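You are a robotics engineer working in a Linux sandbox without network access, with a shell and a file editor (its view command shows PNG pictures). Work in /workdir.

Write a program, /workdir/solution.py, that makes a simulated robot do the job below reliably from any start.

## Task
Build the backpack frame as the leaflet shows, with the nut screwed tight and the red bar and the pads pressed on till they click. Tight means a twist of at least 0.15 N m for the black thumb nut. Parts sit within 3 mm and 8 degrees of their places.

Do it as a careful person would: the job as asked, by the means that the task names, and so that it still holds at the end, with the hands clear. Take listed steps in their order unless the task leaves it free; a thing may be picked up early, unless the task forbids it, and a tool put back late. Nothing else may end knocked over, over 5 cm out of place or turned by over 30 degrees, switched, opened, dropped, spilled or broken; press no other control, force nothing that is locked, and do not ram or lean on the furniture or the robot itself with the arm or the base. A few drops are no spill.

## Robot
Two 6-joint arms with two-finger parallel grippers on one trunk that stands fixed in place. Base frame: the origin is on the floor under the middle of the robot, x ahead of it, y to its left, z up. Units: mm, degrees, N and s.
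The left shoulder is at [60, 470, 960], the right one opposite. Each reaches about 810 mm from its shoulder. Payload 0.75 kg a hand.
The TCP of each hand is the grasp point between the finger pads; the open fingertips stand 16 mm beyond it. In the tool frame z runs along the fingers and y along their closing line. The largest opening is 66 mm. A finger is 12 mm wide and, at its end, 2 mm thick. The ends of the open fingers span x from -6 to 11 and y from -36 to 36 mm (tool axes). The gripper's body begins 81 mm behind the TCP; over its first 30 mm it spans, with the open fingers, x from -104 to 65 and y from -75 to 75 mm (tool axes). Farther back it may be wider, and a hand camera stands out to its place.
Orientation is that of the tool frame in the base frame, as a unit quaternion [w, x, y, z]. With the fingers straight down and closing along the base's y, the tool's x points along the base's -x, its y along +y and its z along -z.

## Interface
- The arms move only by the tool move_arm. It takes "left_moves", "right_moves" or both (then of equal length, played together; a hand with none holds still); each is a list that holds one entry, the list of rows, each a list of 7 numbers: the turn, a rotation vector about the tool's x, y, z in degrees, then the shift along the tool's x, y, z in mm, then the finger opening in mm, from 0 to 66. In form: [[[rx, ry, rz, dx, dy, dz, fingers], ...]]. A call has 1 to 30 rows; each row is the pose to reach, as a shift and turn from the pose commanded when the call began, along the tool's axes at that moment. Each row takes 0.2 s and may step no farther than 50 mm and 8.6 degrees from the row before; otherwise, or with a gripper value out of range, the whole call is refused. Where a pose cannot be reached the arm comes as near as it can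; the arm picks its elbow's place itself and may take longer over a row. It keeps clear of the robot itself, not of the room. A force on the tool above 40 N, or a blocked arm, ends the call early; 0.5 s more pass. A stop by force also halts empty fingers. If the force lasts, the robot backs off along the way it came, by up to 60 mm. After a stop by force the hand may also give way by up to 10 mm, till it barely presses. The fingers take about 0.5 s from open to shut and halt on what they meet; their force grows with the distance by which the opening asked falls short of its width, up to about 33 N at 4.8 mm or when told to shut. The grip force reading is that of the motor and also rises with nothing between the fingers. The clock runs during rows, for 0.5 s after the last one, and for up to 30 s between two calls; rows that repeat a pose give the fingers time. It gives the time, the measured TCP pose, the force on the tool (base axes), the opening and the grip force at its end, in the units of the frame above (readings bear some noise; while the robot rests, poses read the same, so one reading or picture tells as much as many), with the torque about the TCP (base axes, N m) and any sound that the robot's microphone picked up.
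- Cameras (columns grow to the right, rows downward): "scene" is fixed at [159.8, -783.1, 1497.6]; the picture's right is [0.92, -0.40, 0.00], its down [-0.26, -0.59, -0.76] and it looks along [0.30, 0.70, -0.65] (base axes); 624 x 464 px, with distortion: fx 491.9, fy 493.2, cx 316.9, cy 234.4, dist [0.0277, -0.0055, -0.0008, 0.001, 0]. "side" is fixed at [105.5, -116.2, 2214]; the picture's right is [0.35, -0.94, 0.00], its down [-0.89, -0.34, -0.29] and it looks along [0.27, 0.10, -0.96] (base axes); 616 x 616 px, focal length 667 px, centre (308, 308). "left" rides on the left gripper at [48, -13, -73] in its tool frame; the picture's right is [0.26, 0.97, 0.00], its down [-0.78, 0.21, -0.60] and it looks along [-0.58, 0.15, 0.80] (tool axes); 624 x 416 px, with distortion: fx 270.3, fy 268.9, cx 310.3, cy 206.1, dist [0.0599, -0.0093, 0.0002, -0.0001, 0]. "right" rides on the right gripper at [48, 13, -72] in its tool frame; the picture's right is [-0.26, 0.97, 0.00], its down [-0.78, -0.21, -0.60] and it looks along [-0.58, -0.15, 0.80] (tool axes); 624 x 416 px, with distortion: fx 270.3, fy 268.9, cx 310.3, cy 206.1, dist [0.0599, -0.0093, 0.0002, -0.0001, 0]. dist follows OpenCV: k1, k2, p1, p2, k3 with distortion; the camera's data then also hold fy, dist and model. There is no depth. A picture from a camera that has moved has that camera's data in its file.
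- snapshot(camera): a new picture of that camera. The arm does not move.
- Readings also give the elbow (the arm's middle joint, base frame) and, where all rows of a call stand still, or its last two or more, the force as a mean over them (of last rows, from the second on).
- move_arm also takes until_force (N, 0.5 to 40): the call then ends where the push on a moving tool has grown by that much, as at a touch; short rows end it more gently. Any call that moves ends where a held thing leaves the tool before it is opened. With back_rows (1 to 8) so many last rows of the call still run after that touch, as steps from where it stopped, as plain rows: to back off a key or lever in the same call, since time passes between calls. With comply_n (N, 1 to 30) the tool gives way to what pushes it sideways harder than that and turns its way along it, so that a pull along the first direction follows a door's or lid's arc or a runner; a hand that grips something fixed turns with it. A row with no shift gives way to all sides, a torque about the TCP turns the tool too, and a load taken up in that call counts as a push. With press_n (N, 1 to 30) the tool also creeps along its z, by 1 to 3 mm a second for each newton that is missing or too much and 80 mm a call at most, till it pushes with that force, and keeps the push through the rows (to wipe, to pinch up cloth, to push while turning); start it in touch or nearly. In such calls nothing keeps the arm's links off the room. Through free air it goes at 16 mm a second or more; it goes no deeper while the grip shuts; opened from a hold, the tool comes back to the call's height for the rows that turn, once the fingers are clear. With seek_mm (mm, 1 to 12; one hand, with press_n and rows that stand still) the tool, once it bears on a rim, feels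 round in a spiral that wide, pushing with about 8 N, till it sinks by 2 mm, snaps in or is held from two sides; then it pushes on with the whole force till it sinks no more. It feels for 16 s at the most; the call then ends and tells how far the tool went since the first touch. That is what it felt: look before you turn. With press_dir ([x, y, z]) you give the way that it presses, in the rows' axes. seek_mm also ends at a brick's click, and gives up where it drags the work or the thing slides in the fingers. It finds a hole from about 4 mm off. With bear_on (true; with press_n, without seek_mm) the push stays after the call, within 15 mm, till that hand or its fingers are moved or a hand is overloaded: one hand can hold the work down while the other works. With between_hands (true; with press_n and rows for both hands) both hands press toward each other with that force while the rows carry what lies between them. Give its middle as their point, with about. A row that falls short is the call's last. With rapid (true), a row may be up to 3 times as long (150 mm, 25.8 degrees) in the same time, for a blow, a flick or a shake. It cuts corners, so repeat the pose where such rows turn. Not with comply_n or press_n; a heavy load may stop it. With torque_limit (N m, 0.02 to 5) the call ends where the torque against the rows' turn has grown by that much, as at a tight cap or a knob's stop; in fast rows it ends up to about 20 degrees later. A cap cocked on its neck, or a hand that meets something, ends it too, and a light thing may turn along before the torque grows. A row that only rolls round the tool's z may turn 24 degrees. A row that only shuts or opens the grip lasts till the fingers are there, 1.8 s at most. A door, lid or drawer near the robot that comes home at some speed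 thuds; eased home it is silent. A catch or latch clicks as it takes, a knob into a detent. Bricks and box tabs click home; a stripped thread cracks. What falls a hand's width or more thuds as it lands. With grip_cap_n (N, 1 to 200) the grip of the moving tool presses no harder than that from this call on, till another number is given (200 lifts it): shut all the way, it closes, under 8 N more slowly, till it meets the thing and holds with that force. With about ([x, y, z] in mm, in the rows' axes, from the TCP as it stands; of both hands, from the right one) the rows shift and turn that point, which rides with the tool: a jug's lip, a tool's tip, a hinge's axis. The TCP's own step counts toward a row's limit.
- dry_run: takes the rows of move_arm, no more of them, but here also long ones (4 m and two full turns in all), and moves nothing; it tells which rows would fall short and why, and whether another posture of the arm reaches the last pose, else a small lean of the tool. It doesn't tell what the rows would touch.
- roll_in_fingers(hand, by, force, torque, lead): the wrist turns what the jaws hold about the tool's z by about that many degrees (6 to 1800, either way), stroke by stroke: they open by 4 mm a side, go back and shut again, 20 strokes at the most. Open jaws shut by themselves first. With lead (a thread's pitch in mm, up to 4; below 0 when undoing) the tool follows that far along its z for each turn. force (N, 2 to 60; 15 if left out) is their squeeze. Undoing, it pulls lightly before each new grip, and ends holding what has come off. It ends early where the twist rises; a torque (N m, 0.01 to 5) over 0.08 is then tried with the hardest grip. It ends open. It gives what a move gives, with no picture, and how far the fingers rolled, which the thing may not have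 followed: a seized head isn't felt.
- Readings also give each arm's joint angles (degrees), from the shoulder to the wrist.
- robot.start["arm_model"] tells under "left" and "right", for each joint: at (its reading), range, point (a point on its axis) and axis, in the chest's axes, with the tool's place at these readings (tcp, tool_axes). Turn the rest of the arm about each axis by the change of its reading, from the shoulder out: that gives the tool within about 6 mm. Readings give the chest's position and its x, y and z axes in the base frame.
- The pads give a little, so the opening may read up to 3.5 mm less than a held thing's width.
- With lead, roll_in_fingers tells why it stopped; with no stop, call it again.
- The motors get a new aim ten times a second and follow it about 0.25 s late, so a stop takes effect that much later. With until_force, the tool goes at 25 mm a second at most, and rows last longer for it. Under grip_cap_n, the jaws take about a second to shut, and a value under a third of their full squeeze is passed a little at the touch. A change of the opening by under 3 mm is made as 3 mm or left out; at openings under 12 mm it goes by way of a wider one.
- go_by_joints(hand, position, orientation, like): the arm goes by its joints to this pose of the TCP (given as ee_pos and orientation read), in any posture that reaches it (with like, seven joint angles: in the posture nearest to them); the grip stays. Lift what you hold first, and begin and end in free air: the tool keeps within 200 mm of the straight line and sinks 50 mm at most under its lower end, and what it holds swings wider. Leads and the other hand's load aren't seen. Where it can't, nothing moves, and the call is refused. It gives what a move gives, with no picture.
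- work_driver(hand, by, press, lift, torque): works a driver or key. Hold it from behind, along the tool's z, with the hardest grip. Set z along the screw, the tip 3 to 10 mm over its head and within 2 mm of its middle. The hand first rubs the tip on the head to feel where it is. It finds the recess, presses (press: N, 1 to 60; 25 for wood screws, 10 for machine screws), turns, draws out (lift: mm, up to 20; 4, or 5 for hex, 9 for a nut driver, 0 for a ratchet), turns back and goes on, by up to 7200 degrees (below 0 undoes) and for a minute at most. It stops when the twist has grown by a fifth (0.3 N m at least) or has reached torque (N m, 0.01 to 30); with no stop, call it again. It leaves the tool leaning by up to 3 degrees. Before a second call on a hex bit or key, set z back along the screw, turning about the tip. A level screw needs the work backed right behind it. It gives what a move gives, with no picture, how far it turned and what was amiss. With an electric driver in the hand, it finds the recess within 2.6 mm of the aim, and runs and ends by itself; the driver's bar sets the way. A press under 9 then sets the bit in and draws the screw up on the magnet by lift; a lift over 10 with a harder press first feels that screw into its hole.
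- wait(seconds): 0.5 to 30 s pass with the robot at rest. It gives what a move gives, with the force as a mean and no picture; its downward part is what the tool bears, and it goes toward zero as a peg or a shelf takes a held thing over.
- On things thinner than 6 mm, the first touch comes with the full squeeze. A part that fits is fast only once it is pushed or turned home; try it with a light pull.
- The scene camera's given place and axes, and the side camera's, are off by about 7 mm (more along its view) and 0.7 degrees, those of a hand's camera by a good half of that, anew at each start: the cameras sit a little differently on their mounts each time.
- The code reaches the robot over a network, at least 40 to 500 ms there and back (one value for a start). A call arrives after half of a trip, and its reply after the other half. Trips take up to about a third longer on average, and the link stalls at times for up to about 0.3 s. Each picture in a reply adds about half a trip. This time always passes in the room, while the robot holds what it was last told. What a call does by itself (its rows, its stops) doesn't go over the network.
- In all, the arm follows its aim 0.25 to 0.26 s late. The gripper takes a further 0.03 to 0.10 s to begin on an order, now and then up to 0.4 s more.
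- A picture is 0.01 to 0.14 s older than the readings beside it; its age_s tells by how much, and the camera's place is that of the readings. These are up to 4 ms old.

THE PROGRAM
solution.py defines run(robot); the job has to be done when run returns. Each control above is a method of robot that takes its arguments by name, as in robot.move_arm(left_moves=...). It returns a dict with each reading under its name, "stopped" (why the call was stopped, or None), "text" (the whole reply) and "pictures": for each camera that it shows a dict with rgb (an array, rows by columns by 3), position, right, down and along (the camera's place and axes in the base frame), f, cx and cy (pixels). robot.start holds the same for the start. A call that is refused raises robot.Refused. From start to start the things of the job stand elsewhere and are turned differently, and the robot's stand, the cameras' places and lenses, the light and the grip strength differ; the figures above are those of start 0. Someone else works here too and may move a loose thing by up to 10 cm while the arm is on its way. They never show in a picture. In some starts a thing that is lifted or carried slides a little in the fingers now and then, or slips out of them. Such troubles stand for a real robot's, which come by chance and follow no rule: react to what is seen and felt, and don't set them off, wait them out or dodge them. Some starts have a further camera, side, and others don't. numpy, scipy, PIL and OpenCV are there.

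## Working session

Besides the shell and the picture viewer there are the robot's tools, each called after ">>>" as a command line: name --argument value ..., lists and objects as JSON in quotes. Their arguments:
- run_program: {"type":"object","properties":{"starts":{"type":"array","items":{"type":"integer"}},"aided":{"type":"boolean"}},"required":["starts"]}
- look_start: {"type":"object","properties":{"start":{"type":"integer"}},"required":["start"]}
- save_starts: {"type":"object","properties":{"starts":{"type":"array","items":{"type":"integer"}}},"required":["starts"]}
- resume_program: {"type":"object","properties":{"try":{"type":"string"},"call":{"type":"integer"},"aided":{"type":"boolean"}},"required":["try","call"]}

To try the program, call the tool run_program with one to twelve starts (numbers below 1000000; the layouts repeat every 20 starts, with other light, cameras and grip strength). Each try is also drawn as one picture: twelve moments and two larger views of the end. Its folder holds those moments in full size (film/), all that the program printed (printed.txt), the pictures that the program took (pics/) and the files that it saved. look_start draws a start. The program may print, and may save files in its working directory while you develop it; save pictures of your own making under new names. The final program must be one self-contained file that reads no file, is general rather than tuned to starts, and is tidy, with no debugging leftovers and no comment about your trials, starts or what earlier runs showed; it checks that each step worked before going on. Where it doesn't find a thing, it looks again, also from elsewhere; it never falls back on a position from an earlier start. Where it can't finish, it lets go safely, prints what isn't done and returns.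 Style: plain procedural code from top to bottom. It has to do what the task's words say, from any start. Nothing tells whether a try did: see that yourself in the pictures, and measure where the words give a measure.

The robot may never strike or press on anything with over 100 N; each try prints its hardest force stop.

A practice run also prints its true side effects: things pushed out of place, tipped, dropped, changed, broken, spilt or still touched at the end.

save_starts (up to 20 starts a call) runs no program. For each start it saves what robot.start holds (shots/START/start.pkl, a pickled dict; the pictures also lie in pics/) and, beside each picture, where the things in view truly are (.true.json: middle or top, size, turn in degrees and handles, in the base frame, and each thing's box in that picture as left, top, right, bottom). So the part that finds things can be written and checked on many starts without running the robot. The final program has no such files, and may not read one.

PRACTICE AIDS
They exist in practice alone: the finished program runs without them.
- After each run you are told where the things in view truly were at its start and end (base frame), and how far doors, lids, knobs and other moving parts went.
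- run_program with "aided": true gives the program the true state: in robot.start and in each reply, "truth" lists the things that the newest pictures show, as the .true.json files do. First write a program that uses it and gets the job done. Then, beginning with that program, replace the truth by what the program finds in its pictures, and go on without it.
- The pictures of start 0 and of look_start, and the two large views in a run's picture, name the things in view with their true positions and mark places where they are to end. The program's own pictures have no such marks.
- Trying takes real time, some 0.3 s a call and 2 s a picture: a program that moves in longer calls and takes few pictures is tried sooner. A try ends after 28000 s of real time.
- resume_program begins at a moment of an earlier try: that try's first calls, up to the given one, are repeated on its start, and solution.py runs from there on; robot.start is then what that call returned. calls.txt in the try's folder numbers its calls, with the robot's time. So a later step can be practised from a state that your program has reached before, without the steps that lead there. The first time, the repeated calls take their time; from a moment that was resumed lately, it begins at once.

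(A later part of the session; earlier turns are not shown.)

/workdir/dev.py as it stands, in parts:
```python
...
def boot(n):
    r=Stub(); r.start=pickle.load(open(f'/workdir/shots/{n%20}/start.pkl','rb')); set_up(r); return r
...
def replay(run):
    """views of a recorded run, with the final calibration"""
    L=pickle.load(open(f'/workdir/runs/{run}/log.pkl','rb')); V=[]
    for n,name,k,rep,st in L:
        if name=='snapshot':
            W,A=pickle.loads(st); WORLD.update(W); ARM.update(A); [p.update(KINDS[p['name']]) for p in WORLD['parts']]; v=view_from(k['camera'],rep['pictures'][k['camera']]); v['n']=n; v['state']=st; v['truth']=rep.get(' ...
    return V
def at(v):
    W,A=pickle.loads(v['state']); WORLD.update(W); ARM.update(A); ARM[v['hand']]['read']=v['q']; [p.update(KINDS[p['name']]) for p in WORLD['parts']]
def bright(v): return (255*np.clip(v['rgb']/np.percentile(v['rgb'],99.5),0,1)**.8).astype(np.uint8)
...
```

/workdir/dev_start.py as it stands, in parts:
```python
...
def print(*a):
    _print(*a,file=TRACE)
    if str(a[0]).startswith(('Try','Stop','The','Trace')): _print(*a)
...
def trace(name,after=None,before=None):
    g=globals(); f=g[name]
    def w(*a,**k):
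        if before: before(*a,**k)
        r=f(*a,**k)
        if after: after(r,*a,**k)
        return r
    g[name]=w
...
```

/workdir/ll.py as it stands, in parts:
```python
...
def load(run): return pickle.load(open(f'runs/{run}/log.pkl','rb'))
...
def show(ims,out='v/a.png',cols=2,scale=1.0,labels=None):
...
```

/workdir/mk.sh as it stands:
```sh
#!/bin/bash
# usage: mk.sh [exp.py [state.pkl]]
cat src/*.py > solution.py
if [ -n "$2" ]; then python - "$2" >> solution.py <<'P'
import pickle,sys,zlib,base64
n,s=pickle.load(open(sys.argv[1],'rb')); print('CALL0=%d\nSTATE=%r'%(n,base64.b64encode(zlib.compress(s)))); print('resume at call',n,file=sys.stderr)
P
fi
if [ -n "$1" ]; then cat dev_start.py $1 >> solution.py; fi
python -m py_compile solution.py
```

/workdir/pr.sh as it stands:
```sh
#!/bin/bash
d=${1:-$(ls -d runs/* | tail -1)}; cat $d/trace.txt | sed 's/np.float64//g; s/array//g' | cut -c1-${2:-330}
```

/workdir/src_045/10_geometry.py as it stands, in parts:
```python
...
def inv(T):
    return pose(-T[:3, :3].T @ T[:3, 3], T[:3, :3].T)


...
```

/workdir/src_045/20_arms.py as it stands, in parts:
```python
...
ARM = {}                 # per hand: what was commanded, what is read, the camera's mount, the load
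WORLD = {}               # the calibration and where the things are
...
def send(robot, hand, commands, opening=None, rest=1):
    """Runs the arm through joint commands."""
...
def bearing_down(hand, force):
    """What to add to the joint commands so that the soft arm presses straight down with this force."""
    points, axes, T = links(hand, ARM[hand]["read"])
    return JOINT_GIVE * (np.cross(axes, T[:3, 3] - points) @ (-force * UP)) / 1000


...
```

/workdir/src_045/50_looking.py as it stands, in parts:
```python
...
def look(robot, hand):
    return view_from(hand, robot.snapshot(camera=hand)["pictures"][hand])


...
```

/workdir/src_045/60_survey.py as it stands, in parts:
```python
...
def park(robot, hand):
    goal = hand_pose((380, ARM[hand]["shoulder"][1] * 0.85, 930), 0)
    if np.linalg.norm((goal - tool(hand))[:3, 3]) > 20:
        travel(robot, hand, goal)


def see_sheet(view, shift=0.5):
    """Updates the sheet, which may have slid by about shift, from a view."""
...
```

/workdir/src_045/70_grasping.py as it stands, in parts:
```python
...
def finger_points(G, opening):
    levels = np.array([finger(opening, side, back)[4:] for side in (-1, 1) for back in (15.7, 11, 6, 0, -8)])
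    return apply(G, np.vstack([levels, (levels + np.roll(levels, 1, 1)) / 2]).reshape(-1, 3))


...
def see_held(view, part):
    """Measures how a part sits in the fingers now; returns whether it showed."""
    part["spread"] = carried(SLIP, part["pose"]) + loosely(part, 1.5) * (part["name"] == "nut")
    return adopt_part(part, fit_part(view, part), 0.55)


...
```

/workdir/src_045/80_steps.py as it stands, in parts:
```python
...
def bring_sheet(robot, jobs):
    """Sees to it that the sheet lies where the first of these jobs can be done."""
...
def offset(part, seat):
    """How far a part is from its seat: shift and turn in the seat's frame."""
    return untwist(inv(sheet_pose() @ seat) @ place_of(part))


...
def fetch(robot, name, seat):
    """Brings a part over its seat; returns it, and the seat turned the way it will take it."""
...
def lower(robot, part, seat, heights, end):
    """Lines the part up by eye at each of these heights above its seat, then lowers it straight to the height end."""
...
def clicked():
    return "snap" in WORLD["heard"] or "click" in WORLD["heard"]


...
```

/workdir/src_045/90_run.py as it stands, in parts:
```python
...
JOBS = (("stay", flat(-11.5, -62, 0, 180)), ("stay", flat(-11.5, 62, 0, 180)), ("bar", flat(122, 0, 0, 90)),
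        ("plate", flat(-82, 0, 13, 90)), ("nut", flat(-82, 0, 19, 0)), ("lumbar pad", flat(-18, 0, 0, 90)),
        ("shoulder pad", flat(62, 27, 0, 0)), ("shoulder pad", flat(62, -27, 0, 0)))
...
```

```bash
cd /workdir && ./pr.sh runs/045_start88 230 | sed -n '/==== bar/,$p' | head -70
```

```text
==== bar
checkpoint job2 139 t 260.6
  slide [ 528.7   65.4 -125.6] [ 518.7   85.4 -150.6] 6
   144 sheet True 235 0.95 [ 0.8  0.2  0.3  0.1 -0.0  0.0] -> [ 528.3   64.7  743.5 -125.6] [525, 76, 755]/-125/0
   151 grip miss [ 1.4  2.8  0.4] open 32 lean 0 w 19.0 q5 89
   156 sheet True 235 0.99 [ 0.4 -0.7 -0.1  0.0 -0.0  0.1] -> [ 516.5   85.3  743.5 -150.5] [513, 97, 755]/-150/0
   159 again bar 116 0.78 [-1.2  0.7 -0.8 -1.0  0.3 -0.1] 1.7 [ 643.1  303.7  746.8]/-1.0/0.5 | [635, 315, 756]/-90/0
   162 grip miss [ 2.5  3.4  0.6] open 50 lean 8 w 31.3 q5 -10
   164 held True 145 0.99 [ 0.6  0.1  0.3 -0.7 -0.3 -0.1] X [  0.6   0.1  17.3] [-7.4  0.7] w 31.3 | [634, 316, 801]/-90/1
   166 sheet True 106 0.97 [-0.1 -0.4  0.5  0.0  0.1  0.0] -> [ 516.4   85.4  743.6 -150.5] [513, 97, 755]/-150/0
   166 held True 146 0.99 [ 0.0 -0.1  0.0 -0.2 -0.0 -0.0] X [  0.5   0.0  17.3] [-7.4  0.9] w 31.3 | [404, 35, 796]/-150/1
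      off [-0.6 -3.3 43.9 -0.2  0.4 -0.2]
   171 sheet True 89 0.87 [-0.2  0.1  0.0  0.0 -0.0  0.0] -> [ 516.5   85.5  743.5 -150.4] [513, 97, 755]/-150/0
   171 held True 145 0.99 [-0.0 -0.0  0.1 -0.1 -0.0  0.0] X [ 0.6 -0.0 17.2] [-7.4  1.0] w 31.3 | [407, 36, 770]/-149/0
      off [ 0.1  0.5 17.3 -0.1 -0.1  0.2]
   177 lowered [ 0.3 -0.0  0.4  0.0 -0.2 -0.1] F [ 0.0  0.6  4.5] q5 15
Trying again: the bar did not click
   181 held True 146 1.00 [ 0.0 -0.0  0.1 -0.0  0.2  0.0] X [ 0.5 -0.0 17.2] [-7.6  1.0] w 31.3 | [407, 38, 799]/-150/1
   183 sheet True 113 0.95 [ 0.1 -1.5 -0.0  0.0 -0.0 -0.6] -> [ 515.8   86.7  743.5 -151.0] [512, 98, 755]/-150/0
   183 held True 145 0.99 [-0.0 -0.0  0.0 -0.1  0.0 -0.0] X [ 0.5 -0.0 17.2] [-7.6  1.0] w 31.3 | [408, 36, 800]/-149/0
      off [ 3.3  0.3 47.1 -0.0 -0.2  0.6]
   185 sheet True 89 0.88 [-0.0 -0.0 -0.1 -0.0 -0.0  0.1] -> [ 515.8   86.8  743.5 -150.9] [512, 98, 755]/-150/0
   185 held True 143 0.97 [-0.0 -0.0  0.0 -0.0 -0.0  0.0] X [ 0.6 -0.0 17.1] [-7.6  1.1] w 30.9 | [406, 38, 768]/-150/0
      off [ 0.3  0.1 15.3  0.1 -0.0 -0.0]
   194 lowered [ 0.8  0.5  0.4 -0.2 -0.4 -0.1] F [-0.1  0.0  3.9] q5 16
Trying again: the bar did not click
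   198 held True 146 0.99 [-0.0 -0.0  0.1 -0.1  0.3 -0.0] X [ 0.6 -0.0 17.0] [-7.8  1.1] w 30.9 | [407, 38, 801]/-150/0
   200 sheet True 113 0.94 [-0.3 -1.4 -0.1 -0.0  0.0 -0.4] -> [ 515.4   88.1  743.5 -151.3] [512, 99, 755]/-150/0
   200 held True 145 0.99 [-0.0 -0.0  0.0 -0.0 -0.0 -0.0] X [ 0.6 -0.0 17.0] [-7.8  1.1] w 30.9 | [407, 36, 802]/-150/0
      off [ 4.1 -0.6 49.2  0.2 -0.2  0.1]
   202 sheet True 91 0.89 [-0.1  0.4  0.2  0.0  0.0  0.0] -> [ 515.6   87.9  743.5 -151.3] [512, 99, 755]/-150/0
   202 held True 146 0.99 [-0.0 -0.0  0.0 -0.0  0.0  0.0] X [ 0.6 -0.1 17.0] [-7.8  1.2] w 30.9 | [404, 40, 768]/-150/0
      off [-0.2 -0.6 15.3  0.2  0.2 -0.1]
   209 lowered [ 0.3 -0.1  1.0  0.0  0.1  0.0] F [ 0.8 -1.2  2.4] q5 16
Trying again: the bar did not click
   213 held True 147 0.99 [ 0.0  0.0  0.1  0.0  0.1 -0.0] X [ 0.6 -0.1 16.9] [-7.9  1.1] w 30.9 | [405, 40, 800]/-150/0
   215 sheet True 113 0.96 [ 0.8 -1.6 -0.2 -0.0 -0.0 -0.8] -> [ 514.2   88.9  743.5 -152.1] [510, 101, 755]/-151/0
   215 held True 146 0.99 [-0.0  0.0  0.0  0.0 -0.0 -0.0] X [ 0.6 -0.1 16.9] [-7.9  1.1] w 30.9 | [405, 41, 798]/-150/0
      off [ 2.9  1.1 45.7 -0.0 -0.1  1.0]
   221 sheet True 89 0.87 [-0.3 -0.7  0.1  0.0  0.0  0.1] -> [ 514.2   89.4  743.5 -152.0] [510, 101, 755]/-151/0
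   221 held True 147 0.99 [-0.0 -0.0  0.1 -0.1 -0.0  0.0] X [ 0.6 -0.1 16.8] [-7.9  1.3] w 30.9 | [402, 42, 769]/-151/0
      off [ 0.4 -1.3 16.8 -0.1 -0.3 -0.1]
   229 lowered [-1.8 -0.5  0.3 -0.3  0.2 -0.1] F [-5.5  6.5  4.8] q5 17
Trying again: the bar did not click
   233 held True 147 1.00 [-0.0  0.0  0.1  0.0  0.2 -0.0] X [ 0.6 -0.1 16.7] [-8.1  1.3] w 30.9 | [403, 44, 801]/-151/0
   235 sheet True 115 0.98 [-0.2 -0.8  0.2  0.0  0.0 -0.4] -> [ 513.9   90.2  743.5 -152.4] [510, 102, 755]/-151/0
   235 held True 148 1.00 [ 0.0 -0.0 -0.0 -0.0 -0.0 -0.0] X [ 0.6 -0.1 16.8] [-8.1  1.3] w 30.9 | [402, 43, 797]/-151/0
      off [ 0.9 -0.7 44.4  0.0  0.2  0.4]
   239 sheet True 91 0.88 [-0.3 -0.0  0.0  0.0  0.0  0.0] -> [ 514.1   90.3  743.5 -152.4] [510, 102, 755]/-151/0
   239 held True 147 0.99 [-0.0  0.0  0.1  0.0 -0.0  0.0] X [ 0.6 -0.1 16.7] [-8.0  1.2] w 30.9 | [403, 44, 769]/-152/0
      off [ 0.6  0.3 16.3  0.2 -0.0 -0.1]
   244 lowered [-1.9 -1.0  0.4 -0.3  0.2 -0.4] F [-1.8  2.3  6.0] q5 18
Trying again: the bar did not click
   248 held True 147 0.99 [ 0.0 -0.0  0.0 -0.0 -0.1 -0.0] X [ 0.5 -0.1 16.7] [-7.9  1.3] w 30.9 | [402, 45, 800]/-152/0
   250 sheet True 109 0.96 [ 0.2 -0.9  0.1  0.0  0.0 -0.4] -> [ 513.4   91.1  743.5 -152.8] [509, 103, 755]/-152/0
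   250 held True 147 0.99 [ 0.0  0.0 -0.0  0.0 -0.0 -0.0] X [ 0.5 -0.1 16.7] [-7.9  1.3] w 30.9 | [404, 44, 799]/-152/0
      off [ 2.5  1.5 47.0 -0.1 -0.1  0.3]
   254 sheet True 88 0.87 [-0.0 -0.1 -0.1 -0.0  0.0  0.0] -> [ 513.4   91.1  743.5 -152.8] [509, 103, 755]/-152/0
   254 held True 146 0.99 [-0.0 -0.0  0.1 -0.1 -0.0  0.0] X [ 0.5 -0.1 16.6] [-7.9  1.3] w 30.9 | [401, 45, 769]/-152/0
      off [ 0.4 -0.7 16.2  0.0  0.0 -0.1]
   262 lowered [-1.0  0.1  0.5 -0.0  0.3 -0.3] F [-4.5  5.3  3.0] q5 18
Trying again: the bar did not click
   266 held True 146 1.00 [ 0.1  0.0  0.0  0.0 -0.2 -0.0] X [ 0.5 -0.1 16.6] [-7.7  1.3] w 30.9 | [402, 46, 799]/-152/0
   268 sheet True 114 0.95 [-0.3 -1.4 -0.3 -0.0 -0.0 -0.4] -> [ 513.2   92.4  743.4 -153.1] [509, 104, 755]/-152/0
   268 held True 146 1.00 [-0.0 -0.0  0.0 -0.1 -0.0  0.0] X [ 0.5 -0.1 16.6] [-7.7  1.4] w 30.9 | [402, 46, 801]/-152/0
      off [ 2.5  0.5 48.1 -0.0 -0.2  0.5]
   271 sheet True 92 0.89 [ 0.1 -0.1  0.1 -0.0  0.0  0.0] -> [ 513.1   92.4  743.5 -153.1] [509, 104, 755]/-152/0
   271 held True 145 0.99 [-0.0  0.0  0.0  0.1 -0.0  0.0] X [ 0.5 -0.1 16.6] [-7.7  1.3] w 30.9 | [401, 48, 770]/-152/0
      off [-0.3  0.0 17.2  0.1 -0.2  0.1]
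   279 lowered [-0.3  0.5  0.6  0.2 -0.2  0.0] F [ 1.7 -1.6  4.4] q5 18
```

View /workdir/runs/045_start88/film.png

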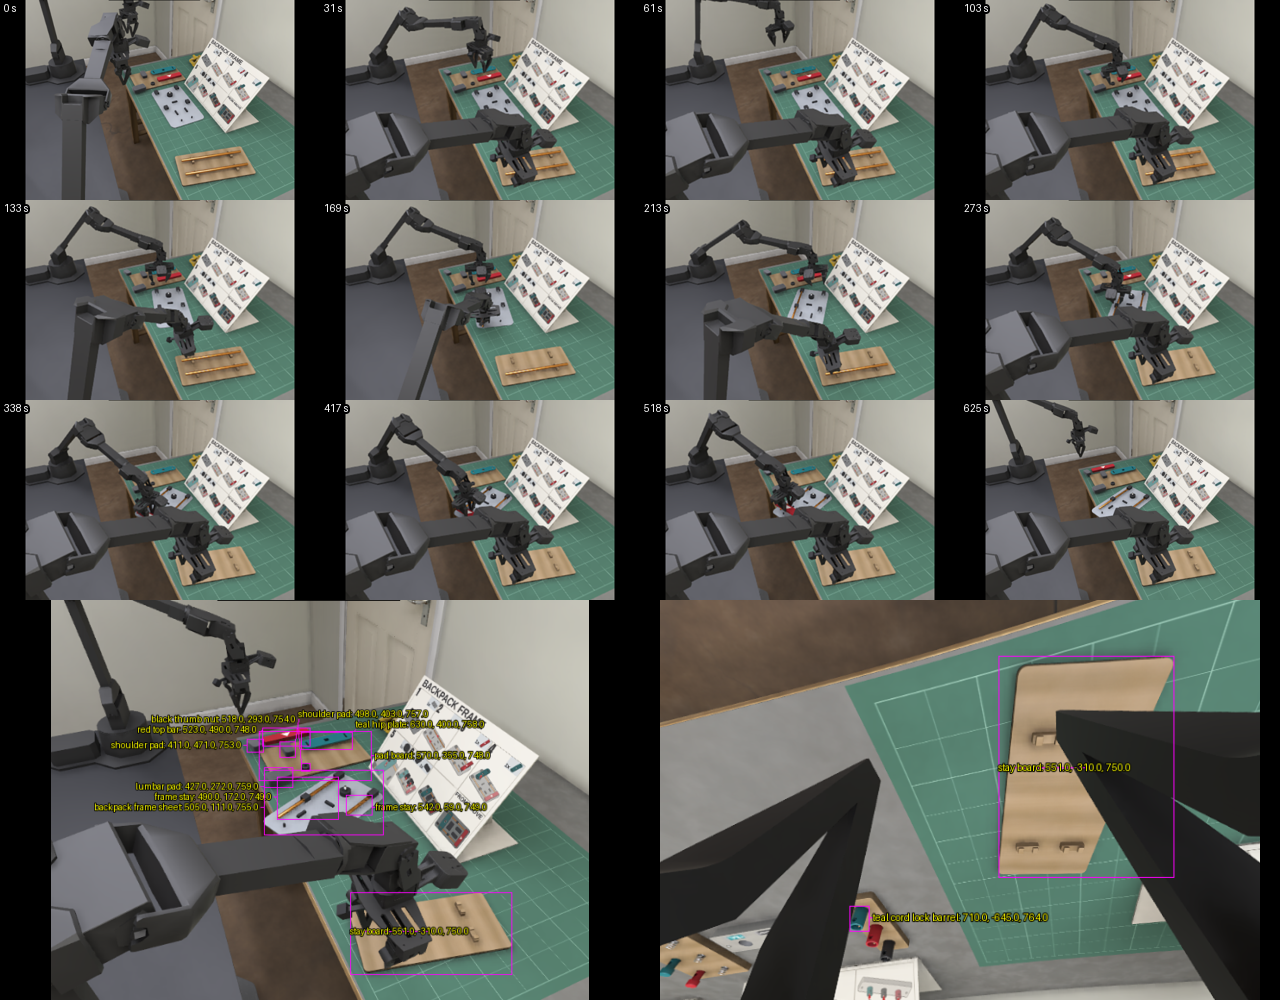

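```bash
cd /workdir && for r in runs/04[25]_* runs/039_*; do echo -n "${r:5} "; ./pr.sh $r 200 | sed -n '/==== bar/,/==== plate/p' | grep -m1 -A2 "lowered" | tr '\n' ' ' | cut -c1-200; echo; done; grep -n "" runs/045_start88/calls.txt | sed -n '172,184p' | cut -c1-250
```

```text
042_start78    161 lowered [ 1.0  0.6  0.8 -0.1  0.0 -0.1] F [-1.1  0.0  2.4] q5 -28    < 162 move_arm ['heard: snap'] w 32.5 66.0    162 release [121.6   1.2  -0.9]/89.8/0.1 

042_start79    157 lowered [ 0.7  0.2  0.4  0.2 -0.1 -0.2] F [ 2.5 -3.6  6.5] q5 -4    < 158 move_arm ['heard: snap'] w 32.6 66.0    158 release [122.0   0.5  -0.6]/89.6/0.3 

042_start80    173 lowered [-0.7  0.0  0.1  0.2  0.2 -0.2] F [-3.5  5.8  6.3] q5 -12    < 174 move_arm ['heard: snap'] w 32.5 66.0    174 release [122.0  -0.3  -1.1]/89.9/0.1 

042_start81    170 lowered [ 1.4 -0.5  4.4 -0.0 -0.5  0.3] F [ 1.5 -3.1  2.2] q5 3    < 172 move_arm ['heard: snap'] w 32.6 65.6    172 release [121.8   0.1  -0.5]/90.1/0.4 

042_start82    164 lowered [ 0.3  0.0  0.3 -0.1 -0.1  0.2] F [-0.9  0.5  4.3] q5 -3    < 165 move_arm ['heard: snap'] w 32.7 65.5    165 release [121.9   0.4  -1.2]/90.1/0.2 

042_start83    160 lowered [-0.4 -0.6  0.6 -0.4 -0.0  0.0] F [-2.3  3.6  4.6] q5 0    < 161 move_arm ['heard: snap'] w 32.5 65.5    161 release [122.4   0.0  -0.6]/89.9/0.2 

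042_start84    172 lowered [-0.9  0.4  0.9  0.0  0.1  0.1] F [-2.8  1.9  1.5] q5 19    < 174 move_arm ['heard: snap'] w 32.8 66.0    174 release [121.9  -1.2  -0.7]/90.0/0.3 

042_start85    180 lowered [-0.6  0.1  0.7  0.0  0.0 -0.1] F [-1.0  2.2  1.9] q5 0    < 181 move_arm ['heard: snap'] w 32.7 66.0    181 release [122.0  -0.3  -0.9]/89.8/0.1 

045_start86    179 lowered [-1.1 -0.3  0.4 -0.2  0.1 -0.1] F [-2.1  3.0  6.3] q5 -6    < 180 move_arm ['heard: snap'] w 32.7 65.5    180 release [122.2  -1.1  -0.9]/89.9/0.4 

045_start87    166 lowered [-0.5  0.1  0.7 -0.0  0.3  0.2] F [-2.1  3.6  5.2] q5 5    < 167 move_arm ['heard: snap'] w 32.5 65.7    167 release [122.0  -0.0  -0.4]/90.2/0.2 

045_start88    177 lowered [ 0.3 -0.0  0.4  0.0 -0.2 -0.1] F [ 0.0  0.6  4.5] q5 15 Trying again: the bar did not click    181 held True 146 1.00 [ 0.0 -0.0  0.1 -0.0  0.2  0.0] X [ 0.5 -0.0 17.2] [-7.6  1.0] w 3

045_start89    192 lowered [-0.7  0.2  0.3 -0.1 -0.2  0.0] F [-1.6  2.3  4.3] q5 -3    < 193 move_arm ['heard: snap'] w 31.3 65.5    193 release [121.7  -0.7  -1.1]/90.1/0.2 

045_start90    165 lowered [ 0.9 -0.3  0.9 -0.2 -0.1 -0.0] F [ 1.5 -2.3  2.4] q5 -10    < 166 move_arm ['heard: snap'] w 32.6 66.0    166 release [122.1   0.1  -0.5]/89.7/0.3 

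045_start91    145 lowered [-0.3 -0.8  1.4 -0.0 -0.0  0.0] F [-2.5  4.9  6.9] q5 144    < 146 move_arm ['heard: snap'] w 31.8 65.5    146 release [122.5  -0.5  -0.3]/89.9/0.0 

045_start92    156 lowered [ 0.1 -0.7  0.4 -0.1  0.1 -0.1] F [ 0.1  2.0  4.6] q5 -2    < 157 move_arm ['heard: snap'] w 32.6 65.9    157 release [122.3   0.0  -0.5]/89.9/0.0 

045_start93    183 lowered [ 0.8  0.5  1.7  0.0 -0.1 -0.2] F [ 1.2 -2.1  3.1] q5 14    < 184 move_arm ['heard: snap'] w 32.8 65.9    184 release [121.9   0.8  -1.0]/89.8/0.1 

039_start68    191 lowered [-0.6 -0.8  0.5  0.0  0.1 -0.0] F [-1.7  2.5  5.6] q5 14    < 192 move_arm ['heard: snap'] w 32.6 65.6    192 release [122.6  -0.4  -0.6]/90.2/0.2 

039_start69    160 lowered [-0.9  0.6  0.1  0.1 -0.0 -0.3] F [-3.5  6.9  5.0] q5 -2    < 162 move_arm ['heard: snap'] w 32.6 65.8    162 release [121.5  -0.5  -1.1]/89.8/0.3 

039_start70    230 lowered [-0.1 -0.0  0.7  0.0  0.3  0.2] F [ 0.1  1.3  2.6] q5 -1    < 232 move_arm ['heard: snap'] w 32.6 66.1    232 release [122.2   0.3  -0.5]/90.2/0.2 

039_start72    171 lowered [-0.3 -0.3  0.8  0.1 -0.2 -0.1] F [-0.9  2.0  5.0] q5 -2    < 172 move_arm ['heard: snap'] w 32.7 65.7    172 release [122.0  -0.2  -0.4]/90.1/0.2 

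039_start74    167 lowered [ 0.0  0.2  0.7 -0.1 -0.2 -0.1] F [ 1.0 -1.2  4.7] q5 16    < 168 move_arm ['heard: snap'] w 32.6 66.0    168 release [122.2  -0.6  -0.9]/89.8/0.3 

039_start75    169 lowered [ 0.6 -0.0  0.5  0.0  0.1  0.1] F [-0.8  0.3  5.8] q5 -21    < 170 move_arm ['heard: snap'] w 32.7 66.0    170 release [122.2   0.5  -0.7]/89.9/0.2 

039_start76    173 lowered [ 0.8  0.5  1.1  0.2 -0.1  0.0] F [-0.2 -1.5  2.9] q5 -3    < 175 move_arm ['heard: snap'] w 32.6 65.8    175 release [122.0  -0.7  -0.7]/89.9/0.3 

039_start77    159 lowered [-0.4  0.0 -0.1  0.0  0.1 -0.2] F [-0.1 -0.7  4.1] q5 -3    < 160 move_arm ['heard: snap'] w 30.9 65.6    160 release [121.6  -1.5  -0.9]/89.6/0.3 

172:172 322.4 s move_arm
173:173 324.4 s move_arm
174:174 326.5 s move_arm
175:175 328.6 s move_arm
176:176 330.6 s move_arm
177:177 332.6 s move_arm
178:178 335.1 s move_arm
179:179 337.5 s move_arm
180:180 339.4 s move_arm
181:181 339.5 s snapshot
182:182 340.7 s move_arm
183:183 340.9 s snapshot
184:184 343.3 s move_arm
```

```bash
cd /workdir && cat > t.py <<'E'
exec(open('dev.py').read()); boot(8)
V=replay('045_start88'); 
vs=[v for v in V if v['n'] in (156,166,171,183)]
ll.show([bright(x) for x in vs],labels=[x['n'] for x in vs])
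v=vs[2]; at(v); print(ARM['left']['read'], bearing_down('left',19), bearing_down('left',27), WORLD['x'][:24])
E
python t.py; ls runs/045_start88/film
```

```text
[-51.76  61.31  54.67   3.57  59.26  15.16] [ 0.00  1.53  0.76 -0.11  0.19 -0.00] [ 0.00  2.17  1.08 -0.16  0.27 -0.00] [ 0.08  0.18 -0.87 -3.68 -1.93 -6.50  0.00  0.00 -0.05  0.07 -0.18  0.00 -0.91  2.05 -2.11 -0.12  0.17  0.00 -0.30  0.28  0.08 -0.02  0.00 -0.04]
00_0s.png
01_31s.png
02_61s.png
03_103s.png
04_133s.png
05_169s.png
06_213s.png
07_273s.png
08_338s.png
09_417s.png
10_518s.png
11_625s.png
```

View /workdir/v/a.png

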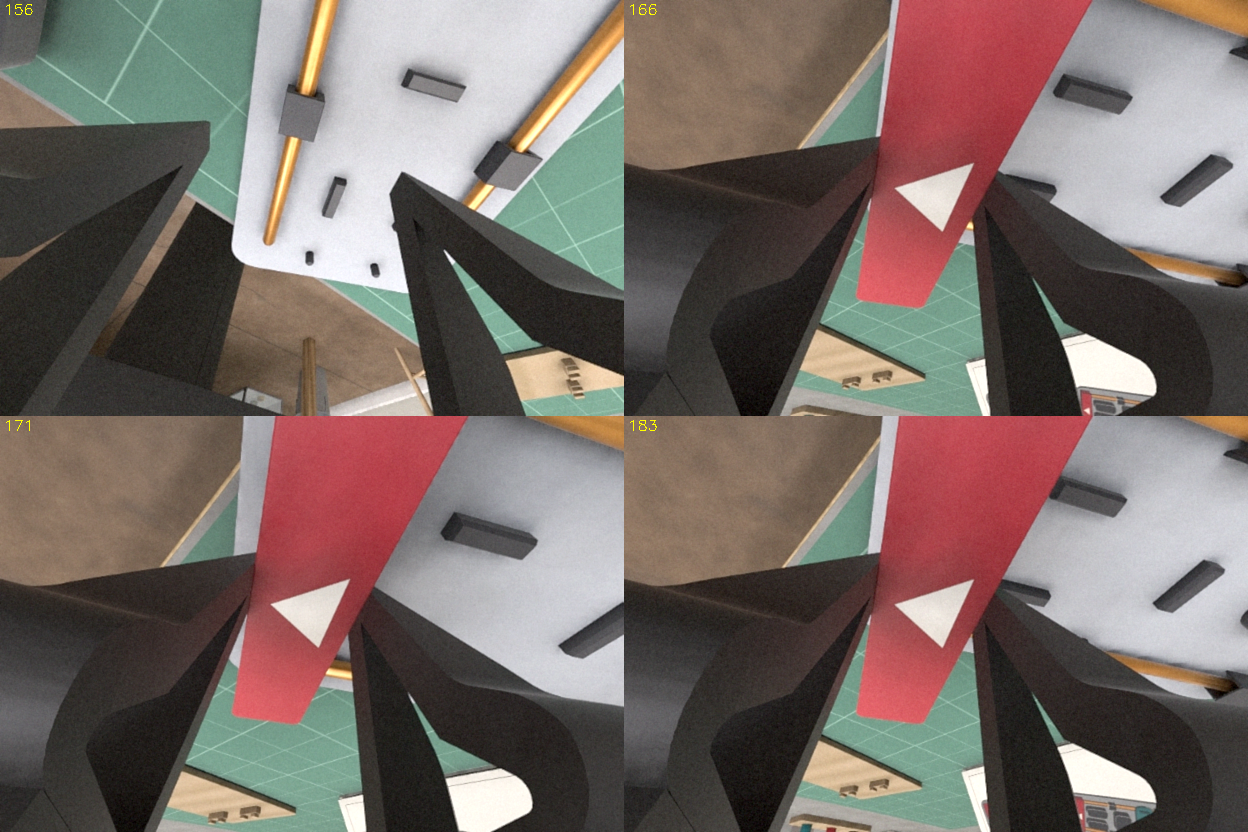

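```bash
cd /workdir && cat > exp.py <<'E'
def main(R):
    robot=R
    name,seat=JOBS[2]
    bring_sheet(robot, JOBS[2:]); park(robot,'right')
    part, seat = fetch(robot, name, seat)
    lower(robot, part, seat, (16,), 0)
    resting = ARM["left"]["command"]
    for force in (5,10,15,19,23,27,31,35,39,43,47,52):
        push = bearing_down("left", force)
        send(robot, "left", [resting + push]*3)
        print(force, R.F['left'], offset(part,seat), ARM['left']['torque']*10, (ARM['left']['command']-ARM['left']['read'])*10, WORLD['heard'])
        if clicked(): break
    v=look(robot,'left'); see_sheet(v); see_held(v,part); print(offset(part,seat))
E
./mk.sh exp.py runs/045_start88/state_job2.pkl
```

```text
resume at call 139
```

>>> resume_program --try "045_start88" --call 139 --aided true

```text
start 88: the program ran to its end; ended at 330 s after 39 calls; force stops 0; side effects: frame sheet is still touched; frame bar is still touched; picture: runs/046_start88/film.png
truly, at the start (base frame, mm): frame stay middle [558.0, -279.0, 761.0], turned 78.0 degrees; frame stay middle [545.0, -338.0, 761.0], turned 78.0 degrees; teal hip plate middle [630.0, 400.0, 758.0], turned -90.0 degrees; red top bar middle [635.0, 315.0, 756.0], turned -90.0 degrees; black thumb nut middle [518.0, 293.0, 754.0], turned 90.0 degrees; shoulder pad middle [498.0, 403.0, 757.0], turned -90.0 degrees; shoulder pad middle [411.0, 471.0, 753.0], turned 101.0 degrees; lumbar pad middle [427.0, 272.0, 759.0], turned 96.0 degrees; pad board middle [570.0, 355.0, 748.0], turned -90.0 degrees; backpack frame sheet middle [570.0, 80.0, 755.0], turned -90.0 degrees
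truly, at the end (base frame, mm): frame stay middle [492.0, 157.0, 749.0], turned 120.0 degrees; frame stay middle [555.0, 49.0, 749.0], turned 120.0 degrees; teal hip plate middle [630.0, 400.0, 758.0], turned -90.0 degrees; red top bar middle [408.0, 35.0, 752.0], turned -150.0 degrees; black thumb nut middle [518.0, 293.0, 754.0], turned 90.0 degrees; shoulder pad middle [498.0, 403.0, 757.0], turned -90.0 degrees; shoulder pad middle [411.0, 471.0, 753.0], turned 101.0 degrees; lumbar pad middle [427.0, 272.0, 759.0], turned 96.0 degrees; backpack frame sheet middle [514.0, 97.0, 755.0], turned -150.0 degrees; stay board middle [551.0, -310.0, 750.0], turned -102.0 degrees; pad board middle [570.0, 355.0, 748.0], turned -90.0 degrees; leaflet middle [790.0, 22.0, 873.0], turned -91.0 degrees; teal cord lock barrel middle [710.0, -645.0, 764.0], turned -90.0 degrees
```

```bash
cd /workdir && ./pr.sh runs/046_start88 200 | tail -22
```

```text
  slide [ 528.7   65.4 -125.6] [ 518.7   85.4 -150.6] 6
   144 sheet True 235 0.95 [ 1.0 -0.1  0.3  0.0 -0.1  0.1] -> [ 528.0   64.7  743.5 -125.5] [525, 76, 755]/-125/0
   149 grip miss [ 0.9  0.4  0.3] open 32 lean 0 w 19.4 q5 89
   154 sheet True 231 0.99 [ 0.2 -0.6 -0.2 -0.0  0.0 -0.0] -> [ 517.7   84.2  743.5 -150.4] [514, 96, 755]/-150/0
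   157 again bar 116 0.77 [-1.4  0.6 -0.9 -0.8  0.4 -0.1] 2.0 [ 643.4  303.8  746.7]/-1.1/0.3 | [635, 315, 756]/-90/0
   162 grip miss [ 1.1  2.8  0.5] open 50 lean 8 w 32.0 q5 -10
   164 held True 140 0.93 [ 0.1  1.1  0.3  2.2 -0.0  0.3] X [  2.7   1.1  17.7] [-7.6 -2.2] w 32.0 | [634, 318, 801]/-90/2
   166 sheet True 103 0.96 [ 0.3 -0.3  0.3  0.0  0.0 -0.1] -> [ 517.4   84.2  743.6 -150.5] [514, 96, 755]/-150/0
   166 held True 142 0.94 [ 0.2  0.1 -0.1  0.3 -0.0 -0.1] X [  2.6   1.2  17.8] [-7.6 -2.5] w 32.0 | [406, 34, 795]/-150/1
      off [-0.8 -2.3 42.8  0.3  0.6 -0.3]
   168 sheet True 89 0.93 [-0.3 -0.2  0.2  0.0  0.0  0.1] -> [ 517.5   84.4  743.6 -150.5] [514, 96, 755]/-150/0
   168 held True 140 0.93 [-0.0  0.0  0.0  0.1  0.0 -0.0] X [  2.6   1.2  17.8] [-7.6 -2.6] w 32.0 | [408, 35, 767]/-149/0
      off [-0.2 -0.3 15.1  0.1 -0.1  0.1]
   173 lowered [-0.0  0.5  0.4 -0.1 -0.2  0.0] F [-1.7  0.4  5.1] q5 19
5 [ 0.5 -1.2  8.6] [-0.1  0.5  0.3 -0.3 -0.2  0.0] [ 1.3  0.5  0.3] [ 1.0  1.6 -1.3  0.2  1.5 -0.2] 
10 [-1.7  1.3 12.9] [ 0.1  0.5  0.3 -0.3 -0.3  0.0] [ 0.6  1.3  0.1] [ 1.1  6.1 -0.4 -0.1  3.6  0.1] 
15 [-3.6  4.3 16.2] [ 0.0  0.6  0.1 -0.5 -0.3  0.1] [-1.2 -1.2 -0.1] [ 0.1  9.7  2.0  3.0  3.6 -1.4] 
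   < 177 move_arm ['heard: snap'] w 32.0 66.0
19 [-0.3  0.4 18.9] [-0.1  0.5 -0.5 -0.4 -0.2  0.0] [ 2.7 -4.5  1.3] [ 0.6 12.2  3.8  1.9  4.1 -1.3] snap
   178 sheet True 90 0.94 [-0.5 -0.7 -0.1 -0.0 -0.0 -0.3] -> [ 517.6   85.2  743.6 -150.7] [514, 97, 755]/-150/0
   178 held True 139 0.93 [-0.0  0.1  0.1  0.4  0.3 -0.1] X [  2.6   1.2  17.6] [-7.9 -2.9] w 32.0 | [408, 35, 752]/-150/0
[ 1.0  0.1 -0.3 -0.1  0.1  0.2]
```

```bash
cd /workdir && cat > t9.py <<'E'
import glob,pickle,re,sys
exec(open('dev.py').read()); boot(0)
rows={}
for d in sorted(sum((glob.glob('runs/'+p+'*') for p in sys.argv[1:]),[])):
    L=pickle.load(open(d+'/log.pkl','rb')); tr=open(d+'/trace.txt').read().split('\n')
    st={n:s for n,_,_,_,s in L}; out=[]
    for i,l in enumerate(tr):
        m=re.match(r'\s+(\d+) lowered',l)
        if not m: continue
        n=int(m[1]); k=max(x for x in st if x<=n); W,A=pickle.loads(st[k]); h=A['left']['holds']
        if h['name'] in('nut','plate'): continue
        c=finger_points(inv(h['pose']),h['size'][1])[:,2].min()
        s=re.match(r'\s+< (\d+) move_arm.*snap',tr[i+1])
        res=int(s[1])-n if s else 0
        rows.setdefault(h['name'],[]).append((c,res)); out.append('%s %.1f:%d'%(h['name'][:3],c,res))
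    print(d[5:],*out,sep='  ')
for k,v in rows.items():
    v=np.array(v); print(k,len(v),v[:,0].mean(),v[:,0].std(),np.sort(v[v[:,1]>0,0])[:8], 'fail',v[v[:,1]==0,0],'second',v[v[:,1]==2,0])
E
python t9.py 035 039 042 045; grep -h "grip miss" runs/04[25]*/trace.txt | awk -F'[][]' '{split($2,a," "); n=int(a[2]+10.5)-10; h[n]++} END{for(k in h) print k,h[k]}' | sort -n
```

```text
035_start61  bar 3.8:1  lum 5.8:2  sho 5.2:1  sho 7.0:1
035_start63  bar 5.1:1  lum 5.7:1  sho 5.8:1  sho 3.9:1
035_start64  bar 6.1:1  lum 5.8:2  sho 4.1:1  sho 3.7:1
035_start65  bar 5.2:2  lum 6.1:1  sho 5.8:1  sho 6.9:1
035_start66  bar 10.7:1  lum 6.2:1  sho 7.3:1  sho 5.4:1
035_start67  bar 4.6:2  lum 6.0:1  sho 5.3:1  sho 6.7:1
035_start71  bar 6.1:1  lum 6.6:2  sho 4.8:1  sho 4.8:1
035_start73  bar 5.9:2  lum 6.8:1  sho 4.5:2  sho 4.4:1
039_start68  bar 10.5:1  lum 3.8:1  sho 4.7:1  sho 5.4:1
039_start69  bar 3.5:2  lum 5.3:1  sho 5.7:1  sho 4.7:1
039_start70  bar 5.1:2  lum 6.3:1  sho 5.0:1  sho 6.5:1
039_start72  bar 4.1:1  lum 6.3:1  sho 6.6:1  sho 4.2:1
039_start74  bar 8.2:1  lum 6.0:1  sho 4.0:1  sho 5.6:2
039_start75  bar 6.1:1  lum 4.3:1  sho 4.4:2  sho 6.0:2
039_start76  bar 13.5:2  lum 6.7:1  sho 4.9:1  sho 4.8:2
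039_start77  bar 1.6:1  lum 5.8:1  sho 11.0:2  sho 5.4:1
042_start78  bar 3.3:1  lum 7.0:1  sho 4.7:1  sho 5.0:2
042_start79  bar 5.6:1  lum 6.5:2  sho 3.8:1  sho 6.4:1
042_start80  bar 5.6:1  lum 5.7:1  sho 5.0:1  sho 7.5:1
042_start81  bar 10.9:2  lum 5.9:1  sho 4.9:1
042_start82  bar 5.3:1  lum 6.7:1  sho 10.0:1  sho 5.1:1
042_start83  bar 3.7:1  lum 4.7:1  sho 6.3:1  sho 5.6:1
042_start84  bar 4.8:2  lum 5.5:1  sho 7.5:1  sho 3.7:2
042_start85  bar 6.1:1  lum 4.7:2  sho 5.2:2  sho 4.6:1
045_start86  bar 3.6:1  lum 6.2:2  sho 5.7:1  sho 4.9:2
045_start87  bar 3.8:1  lum 6.3:1  sho 5.7:1  sho 9.3:1
045_start88  bar 0.3:0  bar 0.1:0  bar -0.1:0  bar -0.3:0  bar -0.4:0  bar -0.5:0  bar -0.6:0  bar -0.6:0  bar -0.7:0  bar -0.8:0
045_start89  bar 2.4:1  lum 5.4:1  sho 6.2:1  sho 4.9:1
045_start90  bar 4.7:1  lum 6.7:2  sho 3.3:1  sho 5.6:1
045_start91  bar 1.7:1  lum 6.4:1  sho 4.3:1  sho 6.3:1
045_start92  bar 4.6:1  lum 6.7:1  sho 7.4:1  sho 4.3:1
045_start93  bar 5.0:1  lum 6.7:2  sho 4.5:1  sho 4.7:1
bar 41 4.087578559452692 3.4311814128429177 [ 1.63  1.71  2.45  3.31  3.52  3.57  3.66  3.81] fail [ 0.30  0.07 -0.13 -0.27 -0.45 -0.52 -0.60 -0.64 -0.71 -0.77] second [  5.22   4.56   5.92   3.52   5.13  13.47  10.88   4.83]
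lumbar pad 31 5.957443898437608 0.7447480843165071 [ 3.84  4.35  4.70  4.70  5.32  5.44  5.53  5.65] fail [] second [ 5.75  5.77  6.60  6.54  4.70  6.19  6.69  6.70]
shoulder pad 61 5.5205807740223785 1.4533683752154607 [ 3.29  3.65  3.66  3.77  3.92  4.01  4.10  4.20] fail [] second [  4.51   5.62   4.41   5.96   4.78  11.02   5.03   3.66   5.20   4.93]
-2 2
-1 11
0 82
1 155
2 61
3 9
4 1
```

```bash
cd /workdir && for r in 039_start76 042_start81 035_start66 039_start68 039_start74 039_start77 045_start91 045_start86; do echo "== $r"; ./pr.sh runs/$r 210 | sed -n '/==== bar/,/==== plate/p' | grep "again bar\|held\|grip miss\|Trying\|survey\|  bar" | tail -8; done
```

```text
== 039_start76
   131 grip miss [ 0.8  1.3  0.3] open 32 lean 0 w 19.4 q5 54
   139 again bar 116 0.77 [-0.7  0.4 -0.3 -1.2  0.0  0.2] 0.6 [ 528.7  265.7  747.0]/0.4/0.3 | [535, 265, 756]/-90/0
   144 grip miss [ 1.7  1.3  0.2] open 50 lean 0 w 32.6 q5 -22
   146 held True 139 0.89 [-0.3 -0.3 -3.0 -1.1  0.0  0.2] X [ 2.2 -0.3 22.3] [-0.0  1.0] w 32.6 | [536, 266, 795]/-90/1
   149 held True 139 0.89 [-0.0 -0.1  0.0 -0.3 -0.0 -0.0] X [ 2.3 -0.4 22.3] [ 0.0  1.3] w 32.6 | [301, -16, 798]/-149/1
   156 held True 136 0.90 [-0.1  0.3 -4.3  0.7  0.2  0.0] X [ 2.4 -0.2 26.6] [-0.1  0.6] w 32.6 | [306, -16, 763]/-149/1
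   162 held True 136 0.90 [ 0.0  0.1 -2.6  0.4  0.1 -0.0] X [ 2.4 -0.1 29.3] [-0.2  0.2] w 32.6 | [307, -15, 765]/-149/1
   166 held True 135 0.89 [ 0.0  0.0 -0.0  0.1 -0.0 -0.0] X [ 2.3 -0.1 29.3] [-0.2  0.1] w 32.6 | [306, -16, 768]/-149/0
== 042_start81
   139 grip miss [ 1.5  0.5  0.1] open 32 lean 0 w 19.3 q5 72
   147 again bar 118 0.77 [-0.7 -0.4 -0.7 -1.7 -0.4  0.1] 1.3 [ 586.0  269.4  746.6]/0.6/0.3 | [585, 265, 756]/-90/0
   152 grip miss [ 2.2 -1.6  0.3] open 50 lean 0 w 32.6 q5 -17
   154 held True 142 0.89 [-0.0 -0.0 -0.2  0.2 -0.0 -0.3] X [ 5.5 -0.0 22.5] [-0.3 -0.2] w 32.6 | [586, 265, 798]/-90/0
   156 held True 142 0.90 [ 0.2 -0.2 -4.3 -0.5 -1.0  0.4] X [ 5.4 -0.2 26.8] [ 0.6  0.4] w 32.6 | [358, -20, 792]/-148/1
   160 held True 143 0.91 [ 0.0  0.0 -1.6  0.1 -0.3  0.0] X [ 5.3 -0.2 28.4] [ 0.9  0.3] w 32.6 | [361, -18, 766]/-148/0
== 035_start66
Trying again: the bar is not where it was
  survey left 2 
     bar [ 592.8  350.7  747.0]/160.9/1.9 0.93
   289 again bar 118 0.76 [ 0.4 -0.4 -0.3 -2.1 -0.6 -0.1] 0.8 [ 593.0  350.0  746.8]/160.8/1.2 | [593, 343, 756]/70/0
   293 grip miss [ 0.6 -0.5  0.2] open 50 lean 0 w 32.6 q5 2
   295 held True 142 0.87 [-0.3  0.2 -0.4  0.5 -0.0 -0.0] X [ 3.6 -0.2 21.6] [-0.3  0.5] w 32.6 | [592, 345, 799]/71/0
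   298 held True 140 0.87 [-0.1 -0.4 -4.8 -0.5  0.2  0.4] X [  3.5   0.2  26.4] [-0.0 -0.1] w 32.6 | [399, 18, 797]/-114/1
   300 held True 133 0.84 [-0.0  0.1 -0.0  0.0  0.1 -0.2] X [  3.5   0.1  26.4] [ 0.0 -0.0] w 32.6 | [398, 21, 767]/-114/0
== 039_start68
   150 grip miss [ 1.3 -0.3  0.2] open 32 lean 0 w 19.3 q5 87
   158 again bar 112 0.77 [-0.8  0.1  0.4 -1.1  0.5 -0.1] 1.3 [ 642.9  303.8  747.0]/-1.1/0.2 | [635, 315, 756]/-90/0
   166 grip miss [ 1.2 -1.0  0.2] open 50 lean 8 w 32.7 q5 -10
   168 held True 136 0.94 [ 0.7  0.4 -0.2  0.2 -0.2 -0.1] X [  4.3   0.4  21.8] [-8.1 -0.2] w 32.7 | [635, 316, 800]/-90/0
   170 held True 139 0.97 [-0.1 -0.1 -5.0 -0.2 -0.1  0.3] X [  5.1   0.4  26.8] [-8.1  0.0] w 32.6 | [400, 30, 792]/-148/1
   178 held True 136 0.96 [-0.0 -0.0  0.1 -0.1  0.0  0.0] X [  5.1   0.3  26.7] [-8.1  0.1] w 32.6 | [404, 31, 768]/-148/0
== 039_start74
   144 grip miss [ 0.5 -0.5  0.1] open 32 lean 0 w 19.2 q5 75
   152 again bar 116 0.78 [-0.3  1.5 -1.4  4.4 -0.1  0.1] 2.3 [ 518.9  285.2  746.2]/-177.1/1.4 | [524, 283, 756]/92/0
   155 grip miss [ 1.0  1.6  0.3] open 50 lean 0 w 32.6 q5 151
   157 held True 139 0.89 [ 0.3  0.1 -0.3  0.5 -0.1 -0.1] X [  2.9   0.1  19.4] [ 0.1 -0.5] w 32.6 | [524, 284, 799]/92/0
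   159 held True 148 0.96 [-0.0 -0.1 -4.5 -0.3  0.0  0.1] X [  2.9   0.0  24.0] [ 0.1 -0.3] w 32.6 | [397, 16, 794]/-163/1
   164 held True 142 0.93 [-0.0 -0.0  0.1 -0.1  0.0  0.0] X [  2.9   0.0  23.9] [ 0.1 -0.2] w 32.6 | [399, 17, 767]/-163/0
== 039_start77
   134 grip miss [ 0.9  0.4  0.3] open 32 lean 0 w 19.4 q5 67
   142 again bar 116 0.77 [-3.1  1.2 -2.8  2.7  0.1 -0.1] 4.3 [ 590.5  295.3  746.6]/-1.7/1.2 | [587, 288, 756]/-92/0
   144 again bar 118 0.77 [ 0.2  0.1 -0.1  0.9 -0.0  0.0] 0.3 [ 590.5  295.4  746.4]/-1.7/1.3 | [587, 288, 756]/-92/0
   148 grip miss [ 1.7  2.3  0.6] open 50 lean 0 w 31.3 q5 -16
   150 held True 141 0.89 [ 0.3  0.3  0.4  1.6 -0.2  0.1] X [  2.1   0.3  18.0] [ 0.5 -1.6] w 31.3 | [587, 290, 800]/-92/2
   152 held True 145 0.92 [-0.0  0.0  0.0  0.4  0.1  0.0] X [  2.1   0.4  18.0] [ 0.4 -2.0] w 31.3 | [351, -19, 797]/-144/1
   155 held True 143 0.91 [ 0.0  0.1 -0.0  0.2 -0.0 -0.0] X [  2.1   0.5  18.0] [ 0.5 -2.2] w 31.3 | [356, -18, 768]/-143/0
== 045_start91
   131 again bar 115 0.77 [ 1.8 -1.2 -1.7  2.1  0.2  0.1] 2.6 [ 519.7  267.2  747.3]/-177.6/1.9 | [523, 265, 756]/92/0
   134 grip miss [ 1.4  2.2  0.3] open 50 lean 0 w 31.8 q5 -27
   136 held True 126 0.82 [-0.4  1.0  0.1  3.0  0.4  0.1] X [ 1.7 -1.0 18.5] [ 0.3  2.9] w 31.8 | [523, 263, 798]/92/4
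   139 held True 135 0.86 [-0.1 -0.1  0.2 -0.4  0.4  0.1] X [ 1.6 -0.9 18.3] [ 0.7  2.6] w 31.8 | [345, -26, 798]/-114/1
   143 held True 131 0.85 [-0.0  0.0 -0.1  0.1 -0.0 -0.1] X [ 1.5 -0.9 18.4] [ 0.6  2.7] w 31.8 | [345, -25, 766]/-114/2
== 045_start86
Trying again: the bar slipped out of the fingers
  survey left 2 
     bar [ 341.3    4.6  744.9]/-52.9/1.7 0.93
   167 again bar 120 0.77 [-0.4 -0.3 -2.0 -1.1  1.1 -0.2] 2.2 [ 341.9    4.3  742.8]/-53.1/0.3 | [340, 5, 752]/-143/0
   170 grip miss [ 0.8  1.5  0.1] open 50 lean 0 w 32.7 q5 -10
   172 held True 151 0.90 [ 0.5  0.1 -0.3  0.8 -0.3 -0.0] X [  2.3   0.1  19.5] [ 0.2 -0.7] w 32.7 | [341, 6, 798]/-143/1
   174 held True 149 0.89 [ 0.1  0.1 -0.1  0.2 -0.1 -0.0] X [  2.2   0.2  19.6] [ 0.3 -0.9] w 32.7 | [358, 23, 798]/-143/1
   177 held True 149 0.89 [-0.0  0.0  0.1  0.0  0.0  0.0] X [  2.2   0.2  19.5] [ 0.2 -1.0] w 32.7 | [359, 21, 769]/-143/0
```

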